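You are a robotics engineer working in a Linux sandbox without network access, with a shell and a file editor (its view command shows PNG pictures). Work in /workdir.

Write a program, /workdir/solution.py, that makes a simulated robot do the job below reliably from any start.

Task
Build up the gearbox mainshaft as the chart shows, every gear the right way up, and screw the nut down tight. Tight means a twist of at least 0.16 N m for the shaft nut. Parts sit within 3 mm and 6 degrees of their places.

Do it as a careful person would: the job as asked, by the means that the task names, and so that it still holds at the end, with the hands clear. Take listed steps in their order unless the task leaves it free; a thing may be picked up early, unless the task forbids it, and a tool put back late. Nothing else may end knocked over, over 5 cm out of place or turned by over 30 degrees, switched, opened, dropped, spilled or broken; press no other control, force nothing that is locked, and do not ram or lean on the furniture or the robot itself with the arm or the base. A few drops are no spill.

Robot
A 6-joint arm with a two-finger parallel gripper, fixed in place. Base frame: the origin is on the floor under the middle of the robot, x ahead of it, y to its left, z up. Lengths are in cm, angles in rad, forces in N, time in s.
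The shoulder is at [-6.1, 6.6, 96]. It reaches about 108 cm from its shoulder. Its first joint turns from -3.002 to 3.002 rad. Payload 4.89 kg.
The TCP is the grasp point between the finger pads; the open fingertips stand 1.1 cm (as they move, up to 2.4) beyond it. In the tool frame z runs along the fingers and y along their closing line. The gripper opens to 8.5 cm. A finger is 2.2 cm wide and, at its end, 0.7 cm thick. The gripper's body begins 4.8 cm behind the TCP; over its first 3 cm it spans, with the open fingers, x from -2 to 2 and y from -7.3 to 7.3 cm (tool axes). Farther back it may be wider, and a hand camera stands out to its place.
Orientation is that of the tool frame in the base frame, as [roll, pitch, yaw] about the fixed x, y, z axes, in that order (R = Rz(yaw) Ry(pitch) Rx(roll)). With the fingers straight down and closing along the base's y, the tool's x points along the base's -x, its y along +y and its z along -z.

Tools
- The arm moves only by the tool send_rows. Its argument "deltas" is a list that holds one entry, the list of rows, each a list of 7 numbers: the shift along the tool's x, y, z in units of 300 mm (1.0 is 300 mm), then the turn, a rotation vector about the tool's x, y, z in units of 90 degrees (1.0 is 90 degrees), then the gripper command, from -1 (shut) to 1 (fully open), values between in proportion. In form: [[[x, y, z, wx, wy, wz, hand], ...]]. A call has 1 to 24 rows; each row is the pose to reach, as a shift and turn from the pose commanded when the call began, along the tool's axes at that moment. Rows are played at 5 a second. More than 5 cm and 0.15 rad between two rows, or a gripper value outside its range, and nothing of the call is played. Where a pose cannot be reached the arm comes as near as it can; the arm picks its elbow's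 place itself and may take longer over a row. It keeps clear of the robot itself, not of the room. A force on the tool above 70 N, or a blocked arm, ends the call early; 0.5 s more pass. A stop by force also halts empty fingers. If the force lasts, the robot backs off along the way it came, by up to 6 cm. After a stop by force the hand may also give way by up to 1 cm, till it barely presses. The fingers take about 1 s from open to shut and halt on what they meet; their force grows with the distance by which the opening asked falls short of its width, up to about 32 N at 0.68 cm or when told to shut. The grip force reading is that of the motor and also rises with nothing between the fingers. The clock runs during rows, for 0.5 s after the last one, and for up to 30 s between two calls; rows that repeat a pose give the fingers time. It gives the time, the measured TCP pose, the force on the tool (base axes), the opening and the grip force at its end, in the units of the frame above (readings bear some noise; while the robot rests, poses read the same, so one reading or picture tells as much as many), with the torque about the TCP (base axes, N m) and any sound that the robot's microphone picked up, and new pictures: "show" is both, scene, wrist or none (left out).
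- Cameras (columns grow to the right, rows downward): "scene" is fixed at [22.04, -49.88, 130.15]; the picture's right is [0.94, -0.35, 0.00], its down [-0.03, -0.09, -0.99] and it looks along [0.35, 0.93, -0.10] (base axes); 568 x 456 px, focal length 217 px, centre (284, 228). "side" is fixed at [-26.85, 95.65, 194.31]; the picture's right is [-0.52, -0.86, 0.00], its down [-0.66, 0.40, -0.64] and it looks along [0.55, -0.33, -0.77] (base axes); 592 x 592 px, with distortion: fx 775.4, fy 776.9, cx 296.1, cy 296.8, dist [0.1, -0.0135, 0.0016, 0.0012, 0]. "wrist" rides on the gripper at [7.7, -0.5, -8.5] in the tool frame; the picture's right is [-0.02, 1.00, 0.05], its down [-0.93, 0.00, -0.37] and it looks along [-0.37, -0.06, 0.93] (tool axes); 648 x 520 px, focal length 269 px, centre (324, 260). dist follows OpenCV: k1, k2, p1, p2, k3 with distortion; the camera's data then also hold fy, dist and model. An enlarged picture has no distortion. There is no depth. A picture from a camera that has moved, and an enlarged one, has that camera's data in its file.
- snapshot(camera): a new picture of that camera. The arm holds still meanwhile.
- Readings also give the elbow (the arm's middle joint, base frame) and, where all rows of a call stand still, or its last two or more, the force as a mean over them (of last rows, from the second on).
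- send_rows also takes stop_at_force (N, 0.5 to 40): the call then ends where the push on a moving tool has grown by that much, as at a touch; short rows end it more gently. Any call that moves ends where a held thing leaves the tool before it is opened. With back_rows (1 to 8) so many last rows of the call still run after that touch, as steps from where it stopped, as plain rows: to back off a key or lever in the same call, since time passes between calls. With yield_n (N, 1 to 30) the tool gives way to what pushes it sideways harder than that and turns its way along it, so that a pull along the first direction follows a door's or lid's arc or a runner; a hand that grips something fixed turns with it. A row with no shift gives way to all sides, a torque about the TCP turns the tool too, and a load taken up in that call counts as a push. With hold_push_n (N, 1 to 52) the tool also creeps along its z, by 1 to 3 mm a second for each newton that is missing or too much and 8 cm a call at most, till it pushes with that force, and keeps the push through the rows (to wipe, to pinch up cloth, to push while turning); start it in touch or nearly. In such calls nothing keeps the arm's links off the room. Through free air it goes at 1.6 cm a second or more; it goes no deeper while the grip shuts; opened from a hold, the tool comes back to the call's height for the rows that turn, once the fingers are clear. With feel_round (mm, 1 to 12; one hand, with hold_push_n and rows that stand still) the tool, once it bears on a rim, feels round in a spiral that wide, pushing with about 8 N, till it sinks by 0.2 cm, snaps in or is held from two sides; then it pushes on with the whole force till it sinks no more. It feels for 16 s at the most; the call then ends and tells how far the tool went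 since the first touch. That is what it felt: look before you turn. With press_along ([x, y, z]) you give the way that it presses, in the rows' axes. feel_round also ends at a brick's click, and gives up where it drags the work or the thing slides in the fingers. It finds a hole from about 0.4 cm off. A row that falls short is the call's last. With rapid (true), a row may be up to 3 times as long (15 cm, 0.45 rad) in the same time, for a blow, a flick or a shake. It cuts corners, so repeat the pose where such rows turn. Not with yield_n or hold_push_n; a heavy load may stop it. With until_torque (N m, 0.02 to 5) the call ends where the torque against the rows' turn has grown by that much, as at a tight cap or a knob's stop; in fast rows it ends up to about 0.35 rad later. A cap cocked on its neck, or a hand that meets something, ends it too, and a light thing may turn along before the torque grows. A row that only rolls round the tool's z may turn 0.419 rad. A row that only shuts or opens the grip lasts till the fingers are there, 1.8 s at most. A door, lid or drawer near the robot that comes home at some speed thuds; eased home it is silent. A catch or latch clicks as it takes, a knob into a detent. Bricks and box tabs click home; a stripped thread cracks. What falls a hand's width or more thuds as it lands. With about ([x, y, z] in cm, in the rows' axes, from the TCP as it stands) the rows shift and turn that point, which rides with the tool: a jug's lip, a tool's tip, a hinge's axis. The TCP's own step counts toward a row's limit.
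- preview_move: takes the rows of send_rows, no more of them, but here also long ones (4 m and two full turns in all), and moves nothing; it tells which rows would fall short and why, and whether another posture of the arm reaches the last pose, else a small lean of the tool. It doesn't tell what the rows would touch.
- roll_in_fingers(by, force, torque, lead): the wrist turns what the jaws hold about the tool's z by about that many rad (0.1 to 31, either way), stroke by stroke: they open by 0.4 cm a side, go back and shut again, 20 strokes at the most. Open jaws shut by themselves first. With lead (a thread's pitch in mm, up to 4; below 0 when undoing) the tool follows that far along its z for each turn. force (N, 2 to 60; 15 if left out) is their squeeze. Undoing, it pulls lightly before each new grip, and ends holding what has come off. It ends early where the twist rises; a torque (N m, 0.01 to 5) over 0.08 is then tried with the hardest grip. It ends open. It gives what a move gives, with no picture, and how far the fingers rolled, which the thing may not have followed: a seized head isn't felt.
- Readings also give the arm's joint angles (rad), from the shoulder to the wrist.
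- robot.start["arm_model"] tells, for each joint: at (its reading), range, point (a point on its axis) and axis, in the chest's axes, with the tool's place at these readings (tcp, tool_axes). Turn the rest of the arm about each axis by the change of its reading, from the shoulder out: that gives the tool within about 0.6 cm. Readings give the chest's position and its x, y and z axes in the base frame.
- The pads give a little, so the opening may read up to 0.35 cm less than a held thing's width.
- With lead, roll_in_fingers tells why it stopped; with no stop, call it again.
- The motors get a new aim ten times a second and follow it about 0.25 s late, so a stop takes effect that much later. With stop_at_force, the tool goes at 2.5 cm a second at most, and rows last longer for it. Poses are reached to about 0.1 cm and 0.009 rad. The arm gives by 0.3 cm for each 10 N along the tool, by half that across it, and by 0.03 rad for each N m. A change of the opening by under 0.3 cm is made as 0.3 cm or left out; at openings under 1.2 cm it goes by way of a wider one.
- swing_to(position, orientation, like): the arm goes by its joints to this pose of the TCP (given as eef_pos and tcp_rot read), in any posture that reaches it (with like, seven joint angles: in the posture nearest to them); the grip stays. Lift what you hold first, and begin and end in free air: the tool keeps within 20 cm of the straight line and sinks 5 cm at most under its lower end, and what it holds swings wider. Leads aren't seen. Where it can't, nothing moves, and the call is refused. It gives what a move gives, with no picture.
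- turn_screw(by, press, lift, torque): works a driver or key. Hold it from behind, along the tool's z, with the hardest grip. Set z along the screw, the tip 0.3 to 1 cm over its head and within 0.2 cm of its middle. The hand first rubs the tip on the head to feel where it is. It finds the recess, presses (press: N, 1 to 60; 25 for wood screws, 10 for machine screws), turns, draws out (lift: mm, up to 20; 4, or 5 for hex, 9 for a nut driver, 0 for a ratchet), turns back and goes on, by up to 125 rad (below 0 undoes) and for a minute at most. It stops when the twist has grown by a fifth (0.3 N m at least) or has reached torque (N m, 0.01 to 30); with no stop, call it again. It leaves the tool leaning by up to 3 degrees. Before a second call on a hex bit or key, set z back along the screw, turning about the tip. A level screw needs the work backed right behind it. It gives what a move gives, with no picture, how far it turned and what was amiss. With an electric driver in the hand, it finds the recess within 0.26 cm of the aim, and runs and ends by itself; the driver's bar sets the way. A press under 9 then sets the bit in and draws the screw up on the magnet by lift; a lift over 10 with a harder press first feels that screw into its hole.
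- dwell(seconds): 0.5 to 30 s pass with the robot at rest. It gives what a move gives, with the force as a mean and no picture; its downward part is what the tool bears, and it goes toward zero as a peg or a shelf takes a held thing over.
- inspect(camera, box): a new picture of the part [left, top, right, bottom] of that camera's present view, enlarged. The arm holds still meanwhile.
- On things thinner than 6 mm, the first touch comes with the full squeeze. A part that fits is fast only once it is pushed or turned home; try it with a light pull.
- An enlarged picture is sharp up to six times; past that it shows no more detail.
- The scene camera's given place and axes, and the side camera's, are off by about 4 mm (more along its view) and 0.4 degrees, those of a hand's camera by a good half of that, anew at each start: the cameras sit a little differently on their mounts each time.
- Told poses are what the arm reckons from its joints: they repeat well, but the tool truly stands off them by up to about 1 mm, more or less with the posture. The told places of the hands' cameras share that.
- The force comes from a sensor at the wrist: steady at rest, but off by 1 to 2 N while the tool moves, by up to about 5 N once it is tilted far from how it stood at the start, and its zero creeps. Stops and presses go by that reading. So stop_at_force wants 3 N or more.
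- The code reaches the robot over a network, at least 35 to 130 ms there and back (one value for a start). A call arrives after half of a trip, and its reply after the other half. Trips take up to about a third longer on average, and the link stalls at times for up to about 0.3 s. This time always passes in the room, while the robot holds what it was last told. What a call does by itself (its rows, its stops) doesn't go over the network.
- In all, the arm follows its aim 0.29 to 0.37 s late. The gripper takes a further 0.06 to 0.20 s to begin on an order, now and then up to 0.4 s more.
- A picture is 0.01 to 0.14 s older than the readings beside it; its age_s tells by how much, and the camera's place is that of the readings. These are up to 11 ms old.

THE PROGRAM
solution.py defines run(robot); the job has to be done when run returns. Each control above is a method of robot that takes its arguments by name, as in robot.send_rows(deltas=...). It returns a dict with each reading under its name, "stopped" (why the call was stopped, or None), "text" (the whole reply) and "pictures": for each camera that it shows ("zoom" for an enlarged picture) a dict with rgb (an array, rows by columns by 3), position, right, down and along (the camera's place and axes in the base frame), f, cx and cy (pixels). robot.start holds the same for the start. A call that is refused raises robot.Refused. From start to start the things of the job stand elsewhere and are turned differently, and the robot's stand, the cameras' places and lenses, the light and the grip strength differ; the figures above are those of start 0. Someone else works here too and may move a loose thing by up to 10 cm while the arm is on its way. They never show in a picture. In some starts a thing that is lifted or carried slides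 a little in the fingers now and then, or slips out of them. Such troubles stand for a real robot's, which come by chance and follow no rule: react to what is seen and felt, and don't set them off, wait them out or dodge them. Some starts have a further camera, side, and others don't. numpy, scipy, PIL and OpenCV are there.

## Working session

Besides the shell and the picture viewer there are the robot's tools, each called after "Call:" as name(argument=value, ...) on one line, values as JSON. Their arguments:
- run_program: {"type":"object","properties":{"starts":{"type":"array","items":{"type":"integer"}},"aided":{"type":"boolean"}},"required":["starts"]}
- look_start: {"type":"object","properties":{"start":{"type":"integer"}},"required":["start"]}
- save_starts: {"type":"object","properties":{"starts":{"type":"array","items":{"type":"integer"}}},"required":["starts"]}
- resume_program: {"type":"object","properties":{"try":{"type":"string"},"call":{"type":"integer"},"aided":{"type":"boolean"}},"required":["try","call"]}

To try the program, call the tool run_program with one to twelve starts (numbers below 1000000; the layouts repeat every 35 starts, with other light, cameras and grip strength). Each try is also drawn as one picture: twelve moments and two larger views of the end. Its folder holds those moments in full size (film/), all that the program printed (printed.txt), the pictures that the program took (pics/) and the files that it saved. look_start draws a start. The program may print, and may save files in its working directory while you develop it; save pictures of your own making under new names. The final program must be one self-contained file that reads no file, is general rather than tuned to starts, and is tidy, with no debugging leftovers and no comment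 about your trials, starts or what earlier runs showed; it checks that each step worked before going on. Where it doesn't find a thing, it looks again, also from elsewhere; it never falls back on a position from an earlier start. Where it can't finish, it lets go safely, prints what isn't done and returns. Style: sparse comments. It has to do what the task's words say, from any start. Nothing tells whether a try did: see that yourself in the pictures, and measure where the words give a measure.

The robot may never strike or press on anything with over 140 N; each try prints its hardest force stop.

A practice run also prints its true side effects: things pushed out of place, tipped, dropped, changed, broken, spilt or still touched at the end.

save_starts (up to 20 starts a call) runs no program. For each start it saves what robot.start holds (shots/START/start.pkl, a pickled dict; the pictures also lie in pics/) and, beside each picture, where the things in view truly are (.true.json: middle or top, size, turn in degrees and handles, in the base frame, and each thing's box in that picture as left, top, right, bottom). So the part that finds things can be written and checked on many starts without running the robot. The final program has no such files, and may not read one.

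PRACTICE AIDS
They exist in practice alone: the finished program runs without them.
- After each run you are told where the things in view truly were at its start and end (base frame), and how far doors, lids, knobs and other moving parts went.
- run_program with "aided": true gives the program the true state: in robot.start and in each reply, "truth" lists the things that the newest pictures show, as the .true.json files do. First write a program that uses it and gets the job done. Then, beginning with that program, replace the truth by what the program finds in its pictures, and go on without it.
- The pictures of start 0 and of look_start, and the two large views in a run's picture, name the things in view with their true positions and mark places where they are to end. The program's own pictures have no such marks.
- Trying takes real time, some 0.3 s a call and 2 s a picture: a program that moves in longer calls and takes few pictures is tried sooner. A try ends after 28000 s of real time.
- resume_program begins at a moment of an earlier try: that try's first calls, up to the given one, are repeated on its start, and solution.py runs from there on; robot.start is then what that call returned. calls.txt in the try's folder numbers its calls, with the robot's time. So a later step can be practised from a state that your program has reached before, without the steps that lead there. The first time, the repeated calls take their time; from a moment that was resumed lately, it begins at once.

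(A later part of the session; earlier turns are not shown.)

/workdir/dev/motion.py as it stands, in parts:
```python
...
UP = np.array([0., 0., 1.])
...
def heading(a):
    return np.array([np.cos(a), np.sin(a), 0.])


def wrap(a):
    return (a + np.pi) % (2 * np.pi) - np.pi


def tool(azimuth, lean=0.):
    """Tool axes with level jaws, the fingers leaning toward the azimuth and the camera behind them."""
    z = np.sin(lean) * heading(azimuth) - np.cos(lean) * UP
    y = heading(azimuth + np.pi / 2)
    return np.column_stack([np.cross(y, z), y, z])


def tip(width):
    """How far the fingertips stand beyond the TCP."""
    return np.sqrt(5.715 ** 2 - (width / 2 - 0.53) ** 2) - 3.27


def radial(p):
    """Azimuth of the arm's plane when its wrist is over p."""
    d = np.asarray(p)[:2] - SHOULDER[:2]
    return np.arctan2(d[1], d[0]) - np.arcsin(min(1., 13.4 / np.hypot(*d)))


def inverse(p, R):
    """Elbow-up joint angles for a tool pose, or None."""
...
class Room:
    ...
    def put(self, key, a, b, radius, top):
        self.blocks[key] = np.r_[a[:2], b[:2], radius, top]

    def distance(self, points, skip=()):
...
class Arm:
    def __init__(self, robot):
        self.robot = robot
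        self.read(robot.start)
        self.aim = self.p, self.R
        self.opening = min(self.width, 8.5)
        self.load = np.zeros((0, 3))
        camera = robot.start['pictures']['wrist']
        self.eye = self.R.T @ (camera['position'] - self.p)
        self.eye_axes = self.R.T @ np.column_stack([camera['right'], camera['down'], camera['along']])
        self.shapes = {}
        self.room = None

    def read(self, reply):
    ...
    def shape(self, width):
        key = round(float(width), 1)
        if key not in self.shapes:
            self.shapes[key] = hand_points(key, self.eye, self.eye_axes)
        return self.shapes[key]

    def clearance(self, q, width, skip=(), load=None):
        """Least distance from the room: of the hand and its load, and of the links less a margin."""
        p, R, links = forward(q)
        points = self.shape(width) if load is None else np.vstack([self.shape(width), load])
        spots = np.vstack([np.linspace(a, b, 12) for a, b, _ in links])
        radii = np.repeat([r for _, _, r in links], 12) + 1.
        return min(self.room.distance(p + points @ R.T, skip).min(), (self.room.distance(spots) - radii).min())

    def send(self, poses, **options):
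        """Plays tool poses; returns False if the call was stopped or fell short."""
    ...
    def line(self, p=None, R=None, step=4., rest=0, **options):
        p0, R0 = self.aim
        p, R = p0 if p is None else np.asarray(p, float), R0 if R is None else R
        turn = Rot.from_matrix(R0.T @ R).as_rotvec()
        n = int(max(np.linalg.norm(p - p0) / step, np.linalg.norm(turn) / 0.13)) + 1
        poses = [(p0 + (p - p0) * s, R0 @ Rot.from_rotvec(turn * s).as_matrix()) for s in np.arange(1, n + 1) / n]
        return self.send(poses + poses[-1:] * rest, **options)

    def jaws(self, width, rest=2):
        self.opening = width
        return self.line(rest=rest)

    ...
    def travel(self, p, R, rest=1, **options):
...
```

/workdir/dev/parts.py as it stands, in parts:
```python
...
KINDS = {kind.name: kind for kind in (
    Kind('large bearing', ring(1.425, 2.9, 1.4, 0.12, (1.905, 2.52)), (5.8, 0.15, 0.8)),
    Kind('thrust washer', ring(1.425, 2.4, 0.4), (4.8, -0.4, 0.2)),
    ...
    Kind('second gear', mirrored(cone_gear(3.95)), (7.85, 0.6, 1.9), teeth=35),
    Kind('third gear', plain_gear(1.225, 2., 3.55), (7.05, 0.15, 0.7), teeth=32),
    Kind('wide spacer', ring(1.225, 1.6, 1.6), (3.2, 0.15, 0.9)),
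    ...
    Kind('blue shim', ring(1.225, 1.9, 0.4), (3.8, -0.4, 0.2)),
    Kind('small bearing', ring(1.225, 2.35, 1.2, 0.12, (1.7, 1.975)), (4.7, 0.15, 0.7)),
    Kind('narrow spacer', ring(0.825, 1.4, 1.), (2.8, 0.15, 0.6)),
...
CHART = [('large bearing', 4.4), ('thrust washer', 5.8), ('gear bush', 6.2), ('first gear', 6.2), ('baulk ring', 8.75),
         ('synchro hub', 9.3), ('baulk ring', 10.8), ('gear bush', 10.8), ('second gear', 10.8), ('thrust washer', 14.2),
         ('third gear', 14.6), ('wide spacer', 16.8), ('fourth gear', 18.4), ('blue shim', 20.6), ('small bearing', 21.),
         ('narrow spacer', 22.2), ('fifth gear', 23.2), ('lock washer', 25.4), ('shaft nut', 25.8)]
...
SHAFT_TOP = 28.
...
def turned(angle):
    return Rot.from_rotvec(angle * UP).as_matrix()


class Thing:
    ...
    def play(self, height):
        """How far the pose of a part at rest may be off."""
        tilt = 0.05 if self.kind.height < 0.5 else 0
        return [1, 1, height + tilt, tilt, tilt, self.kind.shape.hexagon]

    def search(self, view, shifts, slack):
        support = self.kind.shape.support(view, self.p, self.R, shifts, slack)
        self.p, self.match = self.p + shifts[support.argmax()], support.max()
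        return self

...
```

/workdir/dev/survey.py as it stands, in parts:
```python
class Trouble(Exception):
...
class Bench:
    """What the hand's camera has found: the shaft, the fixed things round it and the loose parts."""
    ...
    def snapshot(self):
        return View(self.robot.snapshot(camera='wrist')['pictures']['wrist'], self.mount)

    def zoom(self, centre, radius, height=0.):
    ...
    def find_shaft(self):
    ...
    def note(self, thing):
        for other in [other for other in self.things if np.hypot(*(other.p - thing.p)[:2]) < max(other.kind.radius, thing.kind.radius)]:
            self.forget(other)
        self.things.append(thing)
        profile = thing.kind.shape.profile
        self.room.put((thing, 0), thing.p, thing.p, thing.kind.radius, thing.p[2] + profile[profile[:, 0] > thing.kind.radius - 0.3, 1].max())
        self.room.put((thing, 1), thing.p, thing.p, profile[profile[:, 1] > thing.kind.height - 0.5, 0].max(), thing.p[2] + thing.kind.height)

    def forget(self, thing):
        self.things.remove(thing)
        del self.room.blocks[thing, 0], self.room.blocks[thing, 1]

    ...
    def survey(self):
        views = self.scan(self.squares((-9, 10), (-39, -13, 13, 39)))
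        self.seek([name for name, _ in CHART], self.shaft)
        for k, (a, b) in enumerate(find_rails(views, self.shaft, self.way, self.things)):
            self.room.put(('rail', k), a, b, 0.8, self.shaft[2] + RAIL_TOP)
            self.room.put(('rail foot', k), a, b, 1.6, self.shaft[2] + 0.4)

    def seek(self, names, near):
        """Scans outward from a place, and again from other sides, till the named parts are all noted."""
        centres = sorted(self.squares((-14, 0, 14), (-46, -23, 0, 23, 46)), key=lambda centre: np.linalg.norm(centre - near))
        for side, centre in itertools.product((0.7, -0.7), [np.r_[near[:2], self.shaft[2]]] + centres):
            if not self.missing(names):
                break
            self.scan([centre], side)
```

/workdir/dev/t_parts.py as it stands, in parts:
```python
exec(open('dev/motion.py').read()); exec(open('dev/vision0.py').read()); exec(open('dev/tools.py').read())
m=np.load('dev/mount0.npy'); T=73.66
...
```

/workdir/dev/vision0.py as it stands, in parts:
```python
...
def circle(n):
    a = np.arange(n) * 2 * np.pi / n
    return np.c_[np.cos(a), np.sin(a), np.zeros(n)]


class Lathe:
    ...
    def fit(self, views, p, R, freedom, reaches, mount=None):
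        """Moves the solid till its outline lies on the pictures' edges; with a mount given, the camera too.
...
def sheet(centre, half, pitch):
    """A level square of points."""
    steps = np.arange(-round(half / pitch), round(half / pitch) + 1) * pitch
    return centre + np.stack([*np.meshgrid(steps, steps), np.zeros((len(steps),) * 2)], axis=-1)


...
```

```bash
cd /workdir && python3 - <<'E'
p='dev/motion.py'; s=open(p).read()
s=s.replace('''        self.aim = self.p, self.R
        self.opening = min''','''        self.aim = self.p, self.R
        self.bias = np.zeros(3), np.eye(3)
        self.opening = min''')
s=s.replace('''    def jaws(self''','''    def biased(self, p, R):
        return p + self.bias[0], self.bias[1] @ R

    def go(self, p, R, **options):
        return self.line(*self.biased(p, R), **options)

    def settle(self, p, R):
        """Learns how far the resting arm stands off its aim, and closes the gap to a pose nearby."""
        for _ in range(3):
            self.bias = self.aim[0] - self.p, self.aim[1] @ self.R.T
            if np.linalg.norm(p - self.p) < 0.03 and Rot.from_matrix(R @ self.R.T).magnitude() < 0.004:
                break
            self.go(p, R, step=2., rest=2)

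    def jaws(self''')
open(p,'w').write(s)
E
cat > dev/job.py <<'E'


class Setback(Exception):
    """A step failed in a way that another attempt may mend."""


class Grasp:
    """How the hand holds a level part: its lean, and the part's foot in the tool frame."""

    def __init__(self, kind, lean, raised):
        self.kind, self.lean = kind, lean
        self.width, low, middle = kind.grip
        self.gape = min(self.width + 1.2, 8.5)
        self.low = low if raised else max(low, 0.06)
        rise, slope = middle - self.low, max(np.tan(lean), 1e-3)
        ahead = (min(rise / slope, 2.2 * np.cos(lean)) - rise * slope) / 2
        self.held = [1.1, 0, tip(self.width)] + np.array([ahead, 0, -self.low]) @ tool(0, lean)

    def pose(self, foot, azimuth):
        R = tool(azimuth, self.lean)
        return foot - R @ self.held, R


class Job:
    def __init__(self, robot):
        self.robot = robot
        self.arm = Arm(robot)
        self.bench = Bench(robot, self.arm)
        self.grasp = None

    def shaft_clearance(self, grasp, seat):
        shaft, body = self.bench.shaft, self.arm.shape(grasp.width)
        p, R = grasp.pose(shaft, radial(shaft))
        body = p + body[body[:, 2] < -4.7] @ R.T
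        return min(self.bench.room.distance(body + z * UP).min() for z in np.arange(seat - 0.2, SHAFT_TOP, 1.))

    def choose_grasp(self, thing, seat):
        """The grasp and azimuth with most room, both at the part and on the way down the shaft."""
        arm, top, options = self.arm, self.bench.shaft[2], []
        skip = 'bench', (thing, 0), (thing, 1)
        nut = thing.kind.shape.hexagon
        azimuths = (np.arctan2(thing.R[1, 0], thing.R[0, 0]) + np.arange(6) * np.pi / 3 if nut else
                    radial(thing.p) + np.radians(np.arange(-140, 141, 7)))
        for lean in np.radians([0] if nut and seat else [0, 15, 25, 30, 35, 38, 40, 42, 44, 46]):
            grasp = Grasp(thing.kind, lean, thing.p[2] > top + 0.6)
            roomy = self.shaft_clearance(grasp, seat) if seat else 1.
            for azimuth in azimuths if roomy > 0.2 else ():
                p, R = grasp.pose(thing.p, azimuth)
                qs = [inverse(p + rise * UP, R) for rise in (0, 3, 7)]
                if any(q is None or q[2] < 0.25 for q in qs):
                    continue
                body = arm.shape(grasp.gape)
                free = min(arm.clearance(qs[0], grasp.gape, skip), arm.clearance(qs[0], grasp.width, skip),
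                           arm.clearance(qs[1], grasp.gape, skip), arm.clearance(qs[2], grasp.gape, skip),
                           (p + body[body[:, 2] < -4.7] @ R.T)[:, 2].min() - top)
                if free > 0.25:
                    options.append((min(free, 1.5) + min(free, 0.6) + 1.5 * min(roomy, 0.9) - 0.15 * abs(wrap(azimuth - radial(thing.p))) - 0.2 * lean, grasp, azimuth))
                    options[-1] += (free, roomy)  #DEV
        if options: _o = max(options, key=lambda o: o[0]); log('  grasp lean %.0f turn %.0f free %.2f shaft %.2f of %d' % (np.degrees(_o[1].lean), np.degrees(wrap(_o[2] - radial(thing.p))), _o[3], _o[4], len(options)))  #DEV
        return max(options, key=lambda option: option[0])[1:3] if options else None

    def holding(self):
        return abs(self.arm.width - self.grasp.width + 0.1) < 0.4

    def check_hold(self):
        if not self.holding():
            say('LOST')  #DEV
            raise Setback('it is not in the fingers')

    def foot(self):
        return self.arm.p + self.arm.R @ self.grasp.held

    def pick(self, thing, grasp, azimuth):
        arm, bench, kind = self.arm, self.bench, thing.kind
        arm.opening = grasp.gape
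        arm.travel(*grasp.pose(thing.p + 7 * UP, azimuth), rest=4)
        view = bench.zoom(thing.p, kind.radius + 1, kind.height)
        seen = Thing(kind, thing.p, thing.R).search(view, sheet(np.zeros(3), 0.8, 0.08).reshape(-1, 3), 0.05)
        _s = Thing(kind, seen.p, seen.R).fit(view, seen.play(0.3), (0.12, 0.08, 0.05, 0.04))  #DEV
        seen.fit(view, seen.play(0), (0.12, 0.08, 0.05, 0.04))
        log('  look', seen.p - thing.p, 'm %.2f' % seen.match, 'free z', _s.p - thing.p, 'm %.2f' % _s.match, true(kind, seen.p))  #DEV
        bench.forget(thing)
        if seen.match < 0.45:
            raise Setback('it is not where it lay')
        bench.note(seen)
        above = grasp.pose(seen.p + (kind.height - grasp.low + 0.6) * UP, azimuth)
        arm.settle(*above)
        if not arm.go(*grasp.pose(seen.p, azimuth), step=0.4, rest=1, stop_at_force=8):
            say('bumped')  #DEV
            arm.line(arm.p + 7 * UP)
            raise Setback('the hand met something')
        say('down')  #DEV
        self.grasp = grasp
        arm.jaws(grasp.width - 1., rest=2)
        say('shut')  #DEV
        bench.forget(seen)
        self.in_hand(azimuth)  #DEV
        arm.load = grasp.held + (kind.radius * circle(12)) @ arm.R
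        arm.line(arm.aim[0] + 6.5 * UP, step=2., rest=1)
        say('lifted')  #DEV
        self.check_hold()

    def in_hand(self, azimuth):
        kind, foot = self.grasp.kind, self.foot()
        view = self.bench.zoom(foot, kind.radius + 0.5, kind.height)
        seen = Thing(kind, foot, turned(azimuth)).fit(view, [0.2, 0.05, 0.2, 0, 0.08, 0], (0.2, 0.15, 0.1, 0.07, 0.05, 0.04))
        log('  in hand', (seen.p - foot) @ turned(azimuth), 'tilt %.1f m %.2f' % (np.degrees(seen.R[:, 2] @ heading(azimuth)), seen.match), true(kind, foot)); keep('hand', view, kind.name, foot, azimuth)  #DEV
        return seen

    def feel_middle(self, foot, azimuth, way, play):
        """Touches the shaft with both sides of the bore; returns the foot's place midway between."""
        arm, ends, rest = self.arm, [], self.arm.force
        for sign in (1, -1):
            for reach in np.arange(play - 0.04, play + 0.5, 0.06):
                arm.go(*self.grasp.pose(foot + sign * reach * way, azimuth), step=0.2, rest=3)
                self.check_hold()
                push = sign * (rest - arm.force) @ way
                log('    probe %+.2f at %+.3f' % (sign * reach, (self.foot() - foot) @ way), (arm.force - rest) @ turned(azimuth))  #DEV
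                if push > 1.2:
                    break
            ends.append(sign * (reach - push / STIFFNESS))
        log('  felt %.3f play %.3f of %.3f' % (np.mean(ends), np.ptp(ends) / 2, play))  #DEV
        return foot + np.mean(ends) * way

    def sink(self, axis, azimuth, heights):
        poses = [self.arm.biased(*self.grasp.pose(axis + z * UP, azimuth)) for z in heights]
        return self.arm.send(poses + poses[-1:] * 3, stop_at_force=4.5)

    def thread(self, seat):
        arm, grasp, kind, axis = self.arm, self.grasp, self.grasp.kind, self.bench.shaft.copy()
        azimuth = radial(axis)

        def height():
            return (self.foot() - axis)[2]

        def tell(tag): say('%s z %.2f off %s df %s' % (tag, height(), (self.foot() - self.bench.shaft)[:2] @ turned(azimuth)[:2, :2], (arm.force - rest) @ turned(azimuth)))  #DEV
        arm.travel(*grasp.pose(axis + (SHAFT_TOP + 2.5) * UP, azimuth), rest=2)
        self.check_hold()
        arm.settle(*grasp.pose(axis + (SHAFT_TOP + 0.8) * UP, azimuth))
        self.check_hold()
        self.in_hand(azimuth)
        rest = arm.force
        tell('above')  #DEV
        entry, under = {0.82: (27.55, 0), 0.825: (27.55, 0), 1.225: (21.7, 0.8), 1.425: (14.35, 1.2), 2.3: (9.3, 1.4),
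                        1.725: (seat + 3.4, 1.4 if seat < 8 else 1.2)}[kind.bore]
        if under:
            level = entry + 0.8
            self.sink(axis, azimuth, np.linspace(height(), level, int((height() - level) / 3) + 2)[1:])
            tell('loose')  #DEV
            self.check_hold()
            arm.settle(*grasp.pose(axis + level * UP, azimuth))
            rest = arm.force
            axis = self.feel_middle(axis + level * UP, azimuth, heading(azimuth), kind.bore - under) - level * UP
            arm.go(*grasp.pose(axis + level * UP, azimuth), rest=3)
            if kind.name in ('large bearing', 'third gear', 'small bearing'): self.feel_middle(axis + level * UP, azimuth, heading(azimuth + np.pi / 2), kind.bore - under); arm.go(*grasp.pose(axis + level * UP, azimuth), rest=3)  #DEV
        landing = seat + max(-grasp.low, 0.2 if kind.bore > 2 else 0) + 0.25
        for goal in (max(entry - 0.5, landing), landing):
            for _ in range(4):
                heights = [height()]
                while heights[-1] > goal:
                    z = heights[-1]
                    heights.append(max(goal, z - 0.1 if entry - 0.3 < z < entry + 0.35 else max(z - 2, entry + 0.3) if z > entry else z - 2))
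                through = self.sink(axis, azimuth, heights)
                tell('sank' if through else 'STOP')  #DEV
                self.check_hold()
                if through:
                    break
                z = height()
                arm.go(*grasp.pose(axis + (z - 0.15) * UP, azimuth), rest=3)
                tell('  pressed')  #DEV
                self.in_hand(azimuth)  #DEV
                axis = axis + (arm.force - rest) * [1, 1, 0] / STIFFNESS
                arm.go(*grasp.pose(axis + (z + 0.2) * UP, azimuth), rest=3)
                tell('  backed')  #DEV
            else:
                if kind.shape.hexagon:
                    break
                raise Trouble('it sticks on the shaft')
        rest = arm.force
        for z in np.arange(height() - 0.2, seat - 0.36, -0.12):
            arm.go(*grasp.pose(axis + z * UP, azimuth), rest=3)
            tell('  land')  #DEV
            if (arm.force - rest)[2] > 2:
                break

    def release(self, seat):
        arm, bench, kind = self.arm, self.bench, self.grasp.kind
        arm.jaws(self.grasp.gape, rest=1)
        arm.load, self.grasp = np.zeros((0, 3)), None
        arm.line(arm.aim[0] - 7 * arm.R[:, 2], step=2., rest=2)
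        place = bench.shaft + seat * UP
        bench.room.put((kind.name, seat), place, place, kind.radius, place[2] + kind.height)
        view = bench.zoom(place, kind.radius + 1, kind.height + 1)
        seen = Thing(kind, place).fit(view, [0.05, 0.05, 0.2, 0, 0, 0], (0.2, 0.12, 0.08, 0.05))
        log('  SEATED', seen.p - place, 'm %.2f' % seen.match, true(kind, place)); keep('seat', view, kind.name, place, 0)  #DEV

    def fit_part(self, name, seat):
        arm, bench, near = self.arm, self.bench, self.bench.shaft
        for _ in range(5):
            log('=====', name, seat)  #DEV
            try:
                bench.seek([name], near)
                things = [thing for thing in bench.things if thing.kind.name == name]
                if not things:
                    raise Trouble('it was not found')
                plans = [(thing, self.choose_grasp(thing, seat)) for thing in things]
                thing, plan = max(plans, key=lambda plan: plan[1] is not None)
                if plan is None:
                    raise Trouble('there is no room to grasp it')
                near = thing.p
                self.pick(thing, *plan)
                self.thread(seat)
                if thing.kind.shape.hexagon:
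                    self.screw()
                self.release(seat)
                return
            except Setback as setback:
                log('SETBACK', setback); print('setback', name, setback)  #DEV
                if self.grasp:
                    near = self.foot()
                    arm.jaws(self.grasp.gape)
                    arm.line(arm.p - 7 * arm.R[:, 2], step=2., rest=1)
                    log('   now', true(self.grasp.kind, bench.shaft, self.robot))  #DEV
                arm.load, self.grasp = np.zeros((0, 3)), None
        raise Trouble('it could not be fitted')

    def screw(self):
        arm = self.arm
        for _ in range(5):
            reply = arm.read(self.robot.roll_in_fingers(by=25, lead=1.5, torque=0.3))
            arm.aim = arm.p, arm.R
            say('rolled z %.2f' % (self.foot() - self.bench.shaft)[2])  #DEV
            self.bench.zoom(self.bench.shaft + 25 * UP, 3, 3)
E
cat > dev/log.py <<'E'


import time as _time, traceback as _tb, pickle as _pk
np.set_printoptions(suppress=True, precision=2, linewidth=250)
_ARM = [None]; _TRUTH = [[]]; _N = [0]
def log(*a):
    with open('log.txt', 'a') as f: print('%6.1f' % (_ARM[0].reply['clock'] if _ARM[0] else 0), *a, file=f)
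def say(tag=''):
    A = _ARM[0]; r = A.reply
    skip = ('clock','eef_pos','tcp_rot','contact_force','wrist_torque','gripper_width','grasp_force','joint angles','elbow','chest position','chest axes','mean force',"joints allow a turn about the tool's z of")
    log('  ', tag, '| F', A.force.round(1), 'T', r['wrist_torque'], 'w', A.width, 'g', r['grasp_force'], *[l[:300] for l in r['text'].split('\n') if l.split(':')[0] not in skip])
def true(kind, p, robot=None):
    T = list(_TRUTH[0])
    for cam in ('scene', 'side') if robot else ():
        if cam in robot.start['pictures']: T += robot.snapshot(camera=cam).get('truth', [])
    t = min((t for t in T if t['name'] == kind.name), key=lambda t: np.linalg.norm(t['centre'] - p), default=None)
    return 'true %s tilt %s' % (np.array(t['centre']) - p - [0, 0, kind.height / 2], t.get('tilt')) if t else ''
def keep(tag, view, *data):
    _N[0] += 1; A = _ARM[0]
    jpg = cv2.imencode('.png', view.raw['rgb'])[1]
    with open('keep.pkl', 'ab') as f: _pk.dump((tag, {k: v for k, v in view.raw.items() if k != 'rgb'}, view.mount, A.p, A.R, A.width, A.reply['clock'], data), f)
def _wrap(owner, name, show):
    f = owner[name] if isinstance(owner, dict) else getattr(owner, name)
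    def g(*a, **k):
        r = f(*a, **k)
        s = show(r, *a, **k)
        if s: log(name, s)
        return r
    owner.__setitem__(name, g) if isinstance(owner, dict) else setattr(owner, name, g)
def _t(t): return t and '%s%s %s tilt %.0f m %.2f e %.2f' % (t.kind.name, '^' * t.kind.inverted, t.p, np.degrees(np.arccos(min(1, t.R[2, 2]))), t.match, t.evidence)
def _init(r, s, robot):
    _ARM[0] = s
    for name in ('inspect', 'snapshot'): _wrap(robot, name, lambda r, **k: _TRUTH.__setitem__(0, r.get('truth') or []))
_wrap(Arm, '__init__', _init)
_wrap(View, '__init__', lambda r, s, pic, mount=None: s.__dict__.update(raw=pic, mount=mount))
_wrap(globals(), 'find_chart', lambda r, v, S, w: '%s rel %s angle %.0f' % (r[0], np.array([w, np.cross(UP, w)]) @ (r[0] - S), np.degrees(np.arcsin(np.cross(w, r[1])[2]))))
_wrap(globals(), 'find_rails', lambda r, v, S, w, t: str([[(np.array([w, np.cross(UP, w)]) @ (e - S)).round(1).tolist() for e in x] for x in r]))
_wrap(globals(), 'fit_shaft', lambda r, *a: '%.2f' % r[0])
_wrap(Bench, 'measure_shaft', lambda r, s, *a: '%s %s %s %s' % (r, s.shaft.round(3).tolist(), s.way.round(4).tolist(), s.mount.round(5).tolist()) if r else 'failed')
_wrap(Bench, 'note', lambda r, s, t: _t(t))
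E
sed -i '/jpg = cv2.imencode/d' dev/log.py
cat > dev/exp5.py <<'E'

def run(robot):
    job = Job(robot); b = job.bench
    try:
        b.find_shaft(); b.survey()
        for name, seat in CHART:
            job.fit_part(name, seat)
        print('done cpu %.0f' % _time.process_time())
    except Exception as e:
        log(_tb.format_exc()); print('FAILED', repr(e))
E
sed -i 's/^Q_LOW/STIFFNESS = 67.\nQ_LOW/' dev/motion.py
cat > build.sh <<'E'
cd /workdir/dev && cat motion.py vision0.py parts.py survey.py job.py log.py $1 > ../solution.py && python3 -m py_compile ../solution.py
E
sh build.sh exp5.py
```

```text
(no output)
```

Call:
run_program(starts=[0,1,9,27], aided=true)

```text
start 0: the program ran to its end; ended at 216 s after 143 calls; force stops 0; side effects: ms washer0 is still touched; picture: runs/010_start0/film.png
truly, at the start (base frame, cm): large bearing middle [56.7, 78.2, 74.5], turned 152.0 degrees; thrust washer middle [34.2, 77.3, 75.2], turned -57.0 degrees; gear bush middle [27.3, 81.5, 75.5], turned 81.0 degrees; first gear middle [73.0, 39.7, 75.5], turned 160.0 degrees; baulk ring middle [45.5, 73.6, 74.2], turned 172.0 degrees; synchro hub middle [47.6, 64.7, 74.7], turned 61.0 degrees; baulk ring middle [82.9, 14.7, 74.2], turned -127.0 degrees; gear bush middle [41.1, 53.7, 75.5], turned 118.0 degrees; second gear middle [61.9, 32.8, 75.5], turned -18.0 degrees; thrust washer middle [40.2, 80.7, 75.2], turned -58.0 degrees; third gear middle [89.0, 44.0, 74.9], turned -29.0 degrees; wide spacer middle [54.9, 48.6, 74.6], turned -105.0 degrees; fourth gear middle [61.0, 65.2, 74.9], turned 138.0 degrees; blue shim middle [46.6, 84.7, 75.2], turned -58.0 degrees; small bearing middle [71.3, 54.9, 74.4], turned 164.0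 degrees; narrow spacer middle [37.9, 70.9, 74.3], turned -58.0 degrees
truly, at the end (base frame, cm): large bearing middle [62.3, 51.5, 78.9], turned 109.0 degrees; thrust washer middle [62.2, 51.5, 88.0], turned -64.0 degrees; gear bush middle [27.3, 81.5, 75.5], turned 81.0 degrees; first gear middle [73.0, 39.7, 75.5], turned 160.0 degrees; baulk ring middle [45.5, 73.6, 74.2], turned 172.0 degrees; synchro hub middle [47.6, 64.7, 74.7], turned 61.0 degrees; baulk ring middle [82.9, 14.7, 74.2], turned -127.0 degrees; gear bush middle [41.1, 53.7, 75.5], turned 118.0 degrees; second gear middle [61.9, 32.8, 75.5], turned -18.0 degrees; thrust washer middle [40.2, 80.7, 75.2], turned -58.0 degrees; third gear middle [89.0, 44.0, 74.9], turned -29.0 degrees; wide spacer middle [54.9, 48.6, 74.6], turned -105.0 degrees; fourth gear middle [61.0, 65.2, 74.9], turned 138.0 degrees; blue shim middle [46.6, 84.7, 75.2], turned -58.0 degrees; small bearing middle [71.3, 54.9, 74.4], turned 164.0 degrees; narrow spacer middle [37.9, 70.9, 74.3], turned -58.0 degrees
FAILED Trouble('it sticks on the shaft')

start 1: the program ran to its end; ended at 526 s after 287 calls; force stops 0; side effects: ms first is still touched; picture: runs/010_start1/film.png
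truly, at the start (base frame, cm): large bearing middle [83.9, -15.5, 74.7], turned 95.0 degrees; thrust washer middle [41.6, 32.2, 75.4], turned -53.0 degrees; gear bush middle [48.3, 29.2, 75.7], turned -139.0 degrees; first gear middle [55.5, 22.5, 75.7], turned -31.0 degrees; baulk ring middle [81.3, 21.1, 74.4], turned 114.0 degrees; synchro hub middle [90.8, 11.4, 74.9], turned 19.0 degrees; baulk ring middle [85.5, -26.0, 74.4], turned 64.0 degrees; gear bush middle [97.4, -6.4, 75.7], turned 145.0 degrees; second gear middle [77.3, -0.2, 75.7], turned 22.0 degrees; thrust washer middle [47.4, 36.6, 75.4], turned -46.0 degrees; third gear middle [64.3, 28.9, 75.1], turned -174.0 degrees; wide spacer middle [73.5, -12.2, 74.8], turned -7.0 degrees; fourth gear middle [62.6, -1.5, 75.1], turned -57.0 degrees; blue shim middle [53.9, 41.6, 75.4], turned -53.0 degrees; small bearing middle [94.4, -24.9, 74.6], turned -147.0 degrees; narrow spacer middle [76.9, 30.0, 74.5], turned 137.0 degrees
truly, at the end (base frame, cm): large bearing middle [72.5, 10.0, 79.1], turned 134.0 degrees; thrust washer middle [41.6, 32.2, 75.4], turned -53.0 degrees; gear bush middle [48.3, 29.2, 75.7], turned -139.0 degrees; first gear middle [72.6, 10.0, 82.0], turned -41.0 degrees; baulk ring middle [81.3, 21.1, 74.4], turned 114.0 degrees; synchro hub middle [90.8, 11.4, 74.9], turned 19.0 degrees; baulk ring middle [85.5, -26.0, 74.4], turned 64.0 degrees; gear bush middle [72.5, 10.0, 81.9], turned 152.0 degrees; second gear middle [77.3, -0.2, 75.7], turned 22.0 degrees; thrust washer middle [72.5, 10.0, 80.0], turned -70.0 degrees; third gear middle [64.3, 28.9, 75.1], turned -174.0 degrees; wide spacer middle [73.5, -12.2, 74.8], turned -7.0 degrees; fourth gear middle [62.6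, -1.5, 75.1], turned -57.0 degrees; blue shim middle [53.9, 41.6, 75.4], turned -53.0 degrees; small bearing middle [94.4, -24.9, 74.6], turned -147.0 degrees; narrow spacer middle [76.9, 30.0, 74.5], turned 137.0 degrees
FAILED Trouble('it sticks on the shaft')

start 9: the program ran to its end; ended at 408 s after 236 calls; force stops 0; side effects: none; picture: runs/010_start9/film.png
truly, at the start (base frame, cm): large bearing middle [58.9, -10.4, 74.7], turned 83.0 degrees; thrust washer middle [38.0, 12.5, 75.4], turned -40.0 degrees; gear bush middle [98.4, -8.2, 75.7], turned -4.0 degrees; first gear middle [77.9, -17.4, 75.7], turned -179.0 degrees; baulk ring middle [66.8, 16.2, 74.4], turned 156.0 degrees; synchro hub middle [84.6, -5.5, 74.9], turned -21.0 degrees; baulk ring middle [86.3, -26.4, 74.4], turned 174.0 degrees; gear bush middle [53.0, -2.8, 75.7], turned -112.0 degrees; second gear middle [65.2, 5.5, 75.7], turned -83.0 degrees; thrust washer middle [42.8, 18.3, 75.4], turned -39.0 degrees; third gear middle [48.1, 10.2, 75.1], turned -25.0 degrees; wide spacer middle [88.4, -32.1, 74.8], turned 168.0 degrees; fourth gear middle [89.6, -18.8, 75.1], turned 154.0 degrees; blue shim middle [47.4, 24.3, 75.4], turned -40.0 degrees; small bearing middle [104.2, -24.3, 74.6], turned 146.0 degrees; narrow spacer middle [57.6, 19.7, 74.5], turned 13.0 degrees
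truly, at the end (base frame, cm): large bearing middle [72.4, -2.6, 79.1], turned 95.0 degrees; thrust washer middle [72.4, -2.6, 80.0], turned 73.0 degrees; gear bush middle [72.4, -2.6, 81.9], turned -40.0 degrees; first gear middle [72.4, -2.6, 81.9], turned -169.0 degrees; baulk ring middle [66.8, 16.2, 74.4], turned 156.0 degrees; synchro hub middle [84.6, -5.5, 74.9], turned -21.0 degrees; baulk ring middle [72.4, -2.7, 83.1], turned -88.0 degrees; gear bush middle [53.0, -2.8, 75.7], turned -112.0 degrees; second gear middle [65.2, 5.5, 75.7], turned -83.0 degrees; thrust washer middle [42.8, 18.3, 75.4], turned -39.0 degrees; third gear middle [48.1, 10.2, 75.1], turned -25.0 degrees; wide spacer middle [88.4, -32.1, 74.8], turned 168.0 degrees; fourth gear middle [89.6, -18.8, 75.1], turned 154.0 degrees; blue shim middle [47.4, 24.3, 75.4], turned -40.0 degrees; small bearing middle [104.2, -24.3, 74.6], turned 146.0 degrees; narrow spacer middle [57.6, 19.7, 74.5], turned 13.0 degrees
FAILED Trouble('there is no room to grasp it')

start 27: the program ran to its end; ended at 1241 s after 716 calls; force stops 0; side effects: none; picture: runs/010_start27/film.png
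truly, at the start (base frame, cm): large bearing middle [56.8, 44.9, 74.4], turned -85.0 degrees; thrust washer middle [61.0, 61.6, 75.1], turned -83.0 degrees; gear bush middle [74.8, 48.8, 75.4], turned 94.0 degrees; first gear middle [92.7, 23.3, 75.4], turned 138.0 degrees; baulk ring middle [58.6, 71.8, 74.1], turned 16.0 degrees; synchro hub middle [76.5, 7.9, 74.6], turned -54.0 degrees; baulk ring middle [68.9, 50.0, 74.1], turned -86.0 degrees; gear bush middle [76.9, 17.1, 75.4], turned -143.0 degrees; second gear middle [104.8, 15.8, 75.4], turned 15.0 degrees; thrust washer middle [68.4, 62.7, 75.1], turned -77.0 degrees; third gear middle [75.4, 39.9, 74.8], turned -164.0 degrees; wide spacer middle [65.5, 3.5, 74.5], turned -40.0 degrees; fourth gear middle [89.2, 14.9, 74.8], turned -158.0 degrees; blue shim middle [76.4, 63.5, 75.1], turned -83.0 degrees; small bearing middle [65.7, 15.9, 74.3], turned 5.0 degrees; narrow spacer middle [69.0, -16.2, 74.2], turned -106.0 degrees
truly, at the end (base frame, cm): large bearing middle [76.4, 26.7, 78.8], turned -104.0 degrees; first gear middle [76.4, 26.7, 81.6], turned 128.0 degrees; synchro hub middle [76.4, 26.7, 83.9], turned -38.0 degrees; second gear middle [76.4, 26.7, 86.2], turned -39.0 degrees; third gear middle [76.4, 26.7, 89.4], turned -62.0 degrees; fourth gear middle [76.4, 26.7, 93.2], turned -148.0 degrees; small bearing middle [76.4, 26.7, 95.3], turned 13.0 degrees; fifth gear middle [76.4, 26.7, 98.0], turned -132.0 degrees; lock washer middle [76.4, 26.7, 99.3], turned -76.0 degrees; shaft nut middle [89.1, 5.4, 74.4], turned 180.0 degrees
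setback shaft nut it is not in the fingers
setback shaft nut it is not in the fingers
setback shaft nut it is not in the fingers
setback shaft nut it is not in the fingers
setback shaft nut it is not in the fingers
FAILED Trouble('it could not be fitted')
```

```bash
cd /workdir; sed -n '/=====/,$p' runs/010_start0/log.txt | cut -c1-230 | head -90
```

```text
  81.0 ===== large bearing 4.4
  81.0   grasp lean 46 turn 28 free 1.36 shaft 1.33 of 56
  86.8   look [0.01 0.06 0.  ] m 0.89 free z [0.01 0.04 0.02] m 0.88 true [ 0.13 -0.11  0.2 ] tilt 0
  86.8 note large bearing [56.57 78.31 73.6 ] tilt 0 m 0.89 e 2.91
  93.2    down | F [0.8 0.2 1.1] T [-0.15, 0.11, 0.11] w 7.03 g 0.1
  94.9    shut | F [0.4 0.2 1.5] T [-0.12, 0.13, 0.08] w 5.81 g 29.1
  94.9   in hand [-0.05 -0.01 -0.02] tilt -0.0 m 0.86 true [ 0.05 -0.03  0.14] tilt 0
  96.7    lifted | F [ 0.3  0.1 -0.9] T [-0.08, 0.05, 0.05] w 5.81 g 28.9
 104.0   in hand [-0.02  0.01 -0.05] tilt -0.4 m 0.74 true [ 0.   -0.05  0.11] tilt 0
 104.0    above z 28.77 off [ 0.08 -0.01] df [0. 0. 0.] | F [-2.4  0.2  0.8] T [-0.13, -0.04, -0.14] w 5.81 g 28.7
 110.9    loose z 15.15 off [ 0.1  -0.01] df [ 0.41  0.01 -0.1 ] | F [-2.   0.4  0.6] T [-0.16, 0.0, -0.12] w 5.81 g 28.1
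 116.3     probe +0.19 at +0.212 [-0.66 -0.03 -0.11]
 117.9     probe +0.25 at +0.212 [-0.7  -0.04 -0.09]
 119.4     probe +0.31 at +0.297 [-2.54 -0.27 -0.56]
 121.3     probe -0.19 at -0.096 [-0.11 -0.14 -0.26]
 122.8     probe -0.25 at -0.180 [ 2.   -0.07 -0.08]
 122.8   felt 0.026 play 0.241 of 0.225
 125.8     probe +0.19 at +0.115 [-0.14 -0.11  0.09]
 127.3     probe +0.25 at +0.195 [-0.26 -0.37  0.05]
 128.8     probe +0.31 at +0.195 [-0.33 -0.33  0.08]
 130.3     probe +0.37 at +0.229 [ 0.1  -2.87  0.07]
 132.3     probe -0.19 at -0.216 [-0.31  0.33 -0.32]
 133.8     probe -0.25 at -0.228 [-0.39  2.13 -0.36]
 133.8   felt 0.054 play 0.268 of 0.225
 138.6    sank z 13.92 off [ 0.09 -0.02] df [-0.71  0.3   0.32] | F [-2.6  0.2  1. ] T [-0.15, 0.04, -0.11] w 5.81 g 28.5
 143.8    sank z 4.73 off [ 0.06 -0.03] df [-0.46  0.29  0.26] | F [-2.4  0.3  0.9] T [-0.13, -0.01, -0.12] w 5.81 g 28.2
 145.3      land z 4.58 off [ 0.05 -0.01] df [-0.07 -0.09  0.18] | F [-2.4  0.2  1.1] T [-0.17, 0.03, -0.12] w 5.81 g 28.1
 146.9      land z 4.49 off [ 0.06 -0.03] df [-0.34 -0.5   1.44] | F [-2.4 -0.3  2.3] T [-0.13, 0.01, -0.08] w 5.81 g 28.4
 148.4      land z 4.48 off [ 0.05 -0.02] df [ 0.05 -0.53  4.23] | F [-2.1 -0.1  5.1] T [-0.18, 0.0, -0.09] w 5.81 g 28.4
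 152.6   SEATED [ 0.03 -0.    0.03] m 0.57 true [ 0.08 -0.02  0.18] tilt 0
 152.6 ===== thrust washer 5.8
 152.6   grasp lean 44 turn -14 free 0.80 shaft 1.11 of 67
 152.6   grasp lean 44 turn -21 free 0.61 shaft 1.11 of 36
 158.6   look [0.05 0.08 0.01] m 0.93 free z [0.04 0.07 0.02] m 0.93 true [ 0.03 -0.01  0.2 ] tilt 0
 158.6 note thrust washer [34.17 77.31 74.8 ] tilt 0 m 0.93 e 1.85
 164.7    down | F [-1.1  0.2  2.2] T [-0.16, 0.06, -0.05] w 6.0 g 0.0
 166.4    shut | F [-1.2  0.3  2.6] T [-0.2, 0.05, -0.07] w 4.79 g 26.9
 166.4   in hand [-0.01  0.01  0.  ] tilt -0.0 m 0.87 true [0.01 0.01 0.17] tilt 0
 168.2    lifted | F [-1.5  0.2  1.6] T [-0.15, -0.01, -0.1] w 4.79 g 27.0
 176.2   in hand [ 0.07 -0.01 -0.05] tilt 0.4 m 0.52 true [-0.22 -0.25  0.16] tilt 3
 176.2    above z 28.82 off [0.01 0.04] df [0. 0. 0.] | F [-2.3  0.1  1.8] T [-0.1, -0.04, -0.09] w 4.75 g 26.3
 180.2    loose z 21.59 off [0.09 0.03] df [0.54 0.13 0.1 ] | F [-1.9  0.5  1.9] T [-0.15, -0.01, -0.14] w 4.75 g 26.6 stopped in row 3: the force on the tool changed by as much as was asked; the commanded pose now lies on the row
 186.3     probe +0.19 at +0.090 [-4.92 -0.33 -0.07]
 188.0     probe -0.19 at -0.001 [ 4.5  -0.82  0.34]
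 188.0   felt -0.003 play 0.115 of 0.225
 192.3    STOP z 14.14 off [-0.    0.03] df [-3.45 -0.47  0.85] | F [-2.   0.3  2.7] T [-0.17, 0.05, -0.1] w 4.71 g 25.6 stopped in row 11: the force on the tool changed by as much as was asked; the commanded pose now lies on the 
 193.8      pressed z 14.06 off [-0.03  0.02] df [-3.68 -0.32  1.16] | F [-2.3  0.3  3. ] T [-0.18, 0.06, -0.1] w 4.71 g 26.1
 193.8   in hand [ 0.02 -0.   -0.01] tilt -1.1 m 0.16 true [ 0.01 -0.02  1.01] tilt 24
 195.4      backed z 14.36 off [-0.04  0.01] df [-3.55 -0.58 -0.15] | F [-2.   0.2  1.7] T [-0.1, -0.03, -0.11] w 4.71 g 26.0
 197.9    sank z 14.06 off [-0.05  0.01] df [-3.63 -0.07  2.8 ] | F [-2.4  0.5  4.6] T [-0.18, 0.0, -0.15] w 4.71 g 26.3
 199.7    STOP z 13.06 off [-0.04  0.02] df [-3.45 -0.11  2.15] | F [-2.2  0.6  4. ] T [-0.17, -0.03, -0.12] w 4.71 g 26.4 stopped in row 3: the force on the tool changed by as much as was asked; the commanded pose now lies on the
 201.2      pressed z 13.07 off [-0.05  0.02] df [-1.68 -2.07  3.26] | F [ 0.4 -0.1  5.1] T [-0.15, -0.17, -0.14] w 4.71 g 26.0
 201.2   in hand [-0.06  0.   -0.01] tilt 0.7 m 0.12 true [ 0.03 -0.01  1.01] tilt 21
 202.8      backed z 13.13 off [-0.09  0.01] df [-1.63 -2.03 -1.11] | F [ 0.4 -0.   0.7] T [-0.13, -0.05, -0.11] w 4.71 g 26.6
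 204.1    STOP z 13.06 off [-0.07  0.03] df [-3.35 -0.88  1.75] | F [-1.7  0.   3.6] T [-0.09, -0.04, -0.08] w 4.71 g 26.7 stopped in row 2: the force on the tool changed by as much as was asked; the commanded pose now lies on the
 205.6      pressed z 13.07 off [-0.09  0.02] df [ 0.78 -1.07  4.44] | F [1.9 2.  6.3] T [-0.11, -0.1, -0.06] w 4.71 g 26.6
 205.6   in hand [-0.04  0.   -0.02] tilt 1.1 m 0.14 true [ 0.06 -0.08  1.01] tilt 21
 207.2      backed z 13.15 off [-0.07  0.02] df [ 1.37 -0.77 -1.33] | F [2.2 2.6 0.5] T [-0.12, 0.03, -0.07] w 4.71 g 26.7
 208.4    STOP z 13.07 off [-0.05 -0.  ] df [-2.74 -1.03  1.65] | F [-1.1  0.2  3.5] T [-0.11, 0.03, -0.07] w 4.71 g 26.1 stopped in row 2: the force on the tool changed by as much as was asked; the commanded pose now lies on the 
 209.9      pressed z 13.06 off [-0.04 -0.  ] df [ 1.18 -0.57  2.75] | F [2.  2.7 4.6] T [-0.12, -0.1, -0.11] w 4.71 g 26.5
 209.9   in hand [-0.03  0.    0.03] tilt 0.3 m 0.13 true [0.   0.01 1.01] tilt 22
 211.5      backed z 13.10 off [-0.05  0.01] df [ 1.75 -0.14 -1.54] | F [2.2 3.4 0.3] T [-0.11, -0.03, -0.1] w 4.71 g 26.4
 212.8    STOP z 13.07 off [-0.03 -0.  ] df [-3.54 -0.05  0.85] | F [-2.3  0.6  2.7] T [-0.12, -0.1, -0.14] w 4.71 g 25.7 stopped in row 2: the force on the tool changed by as much as was asked; the commanded pose now lies on the 
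 214.3      pressed z 13.07 off [-0.06 -0.  ] df [ 0.85 -0.71  3.07] | F [1.8 2.4 4.9] T [-0.15, -0.11, -0.11] w 4.71 g 25.6
 214.3   in hand [-0.04  0.   -0.02] tilt 1.1 m 0.13 true [ 0.02 -0.08  1.01] tilt 21
 215.9      backed z 13.12 off [-0.09  0.02] df [ 1.22 -0.47 -1.86] | F [ 1.9  2.8 -0. ] T [-0.11, -0.05, -0.11] w 4.71 g 26.2
 215.9 Traceback (most recent call last):
  File "solution.py", line 1118, in run
    job.fit_part(name, seat)
    ~~~~~~~~~~~~^^^^^^^^^^^^
  File "solution.py", line 1051, in fit_part
    self.thread(seat)
    ~~~~~~~~~~~^^^^^^
  File "solution.py", line 1017, in thread
    raise Trouble('it sticks on the shaft')
<run_path>.Trouble: it sticks on the shaft
```

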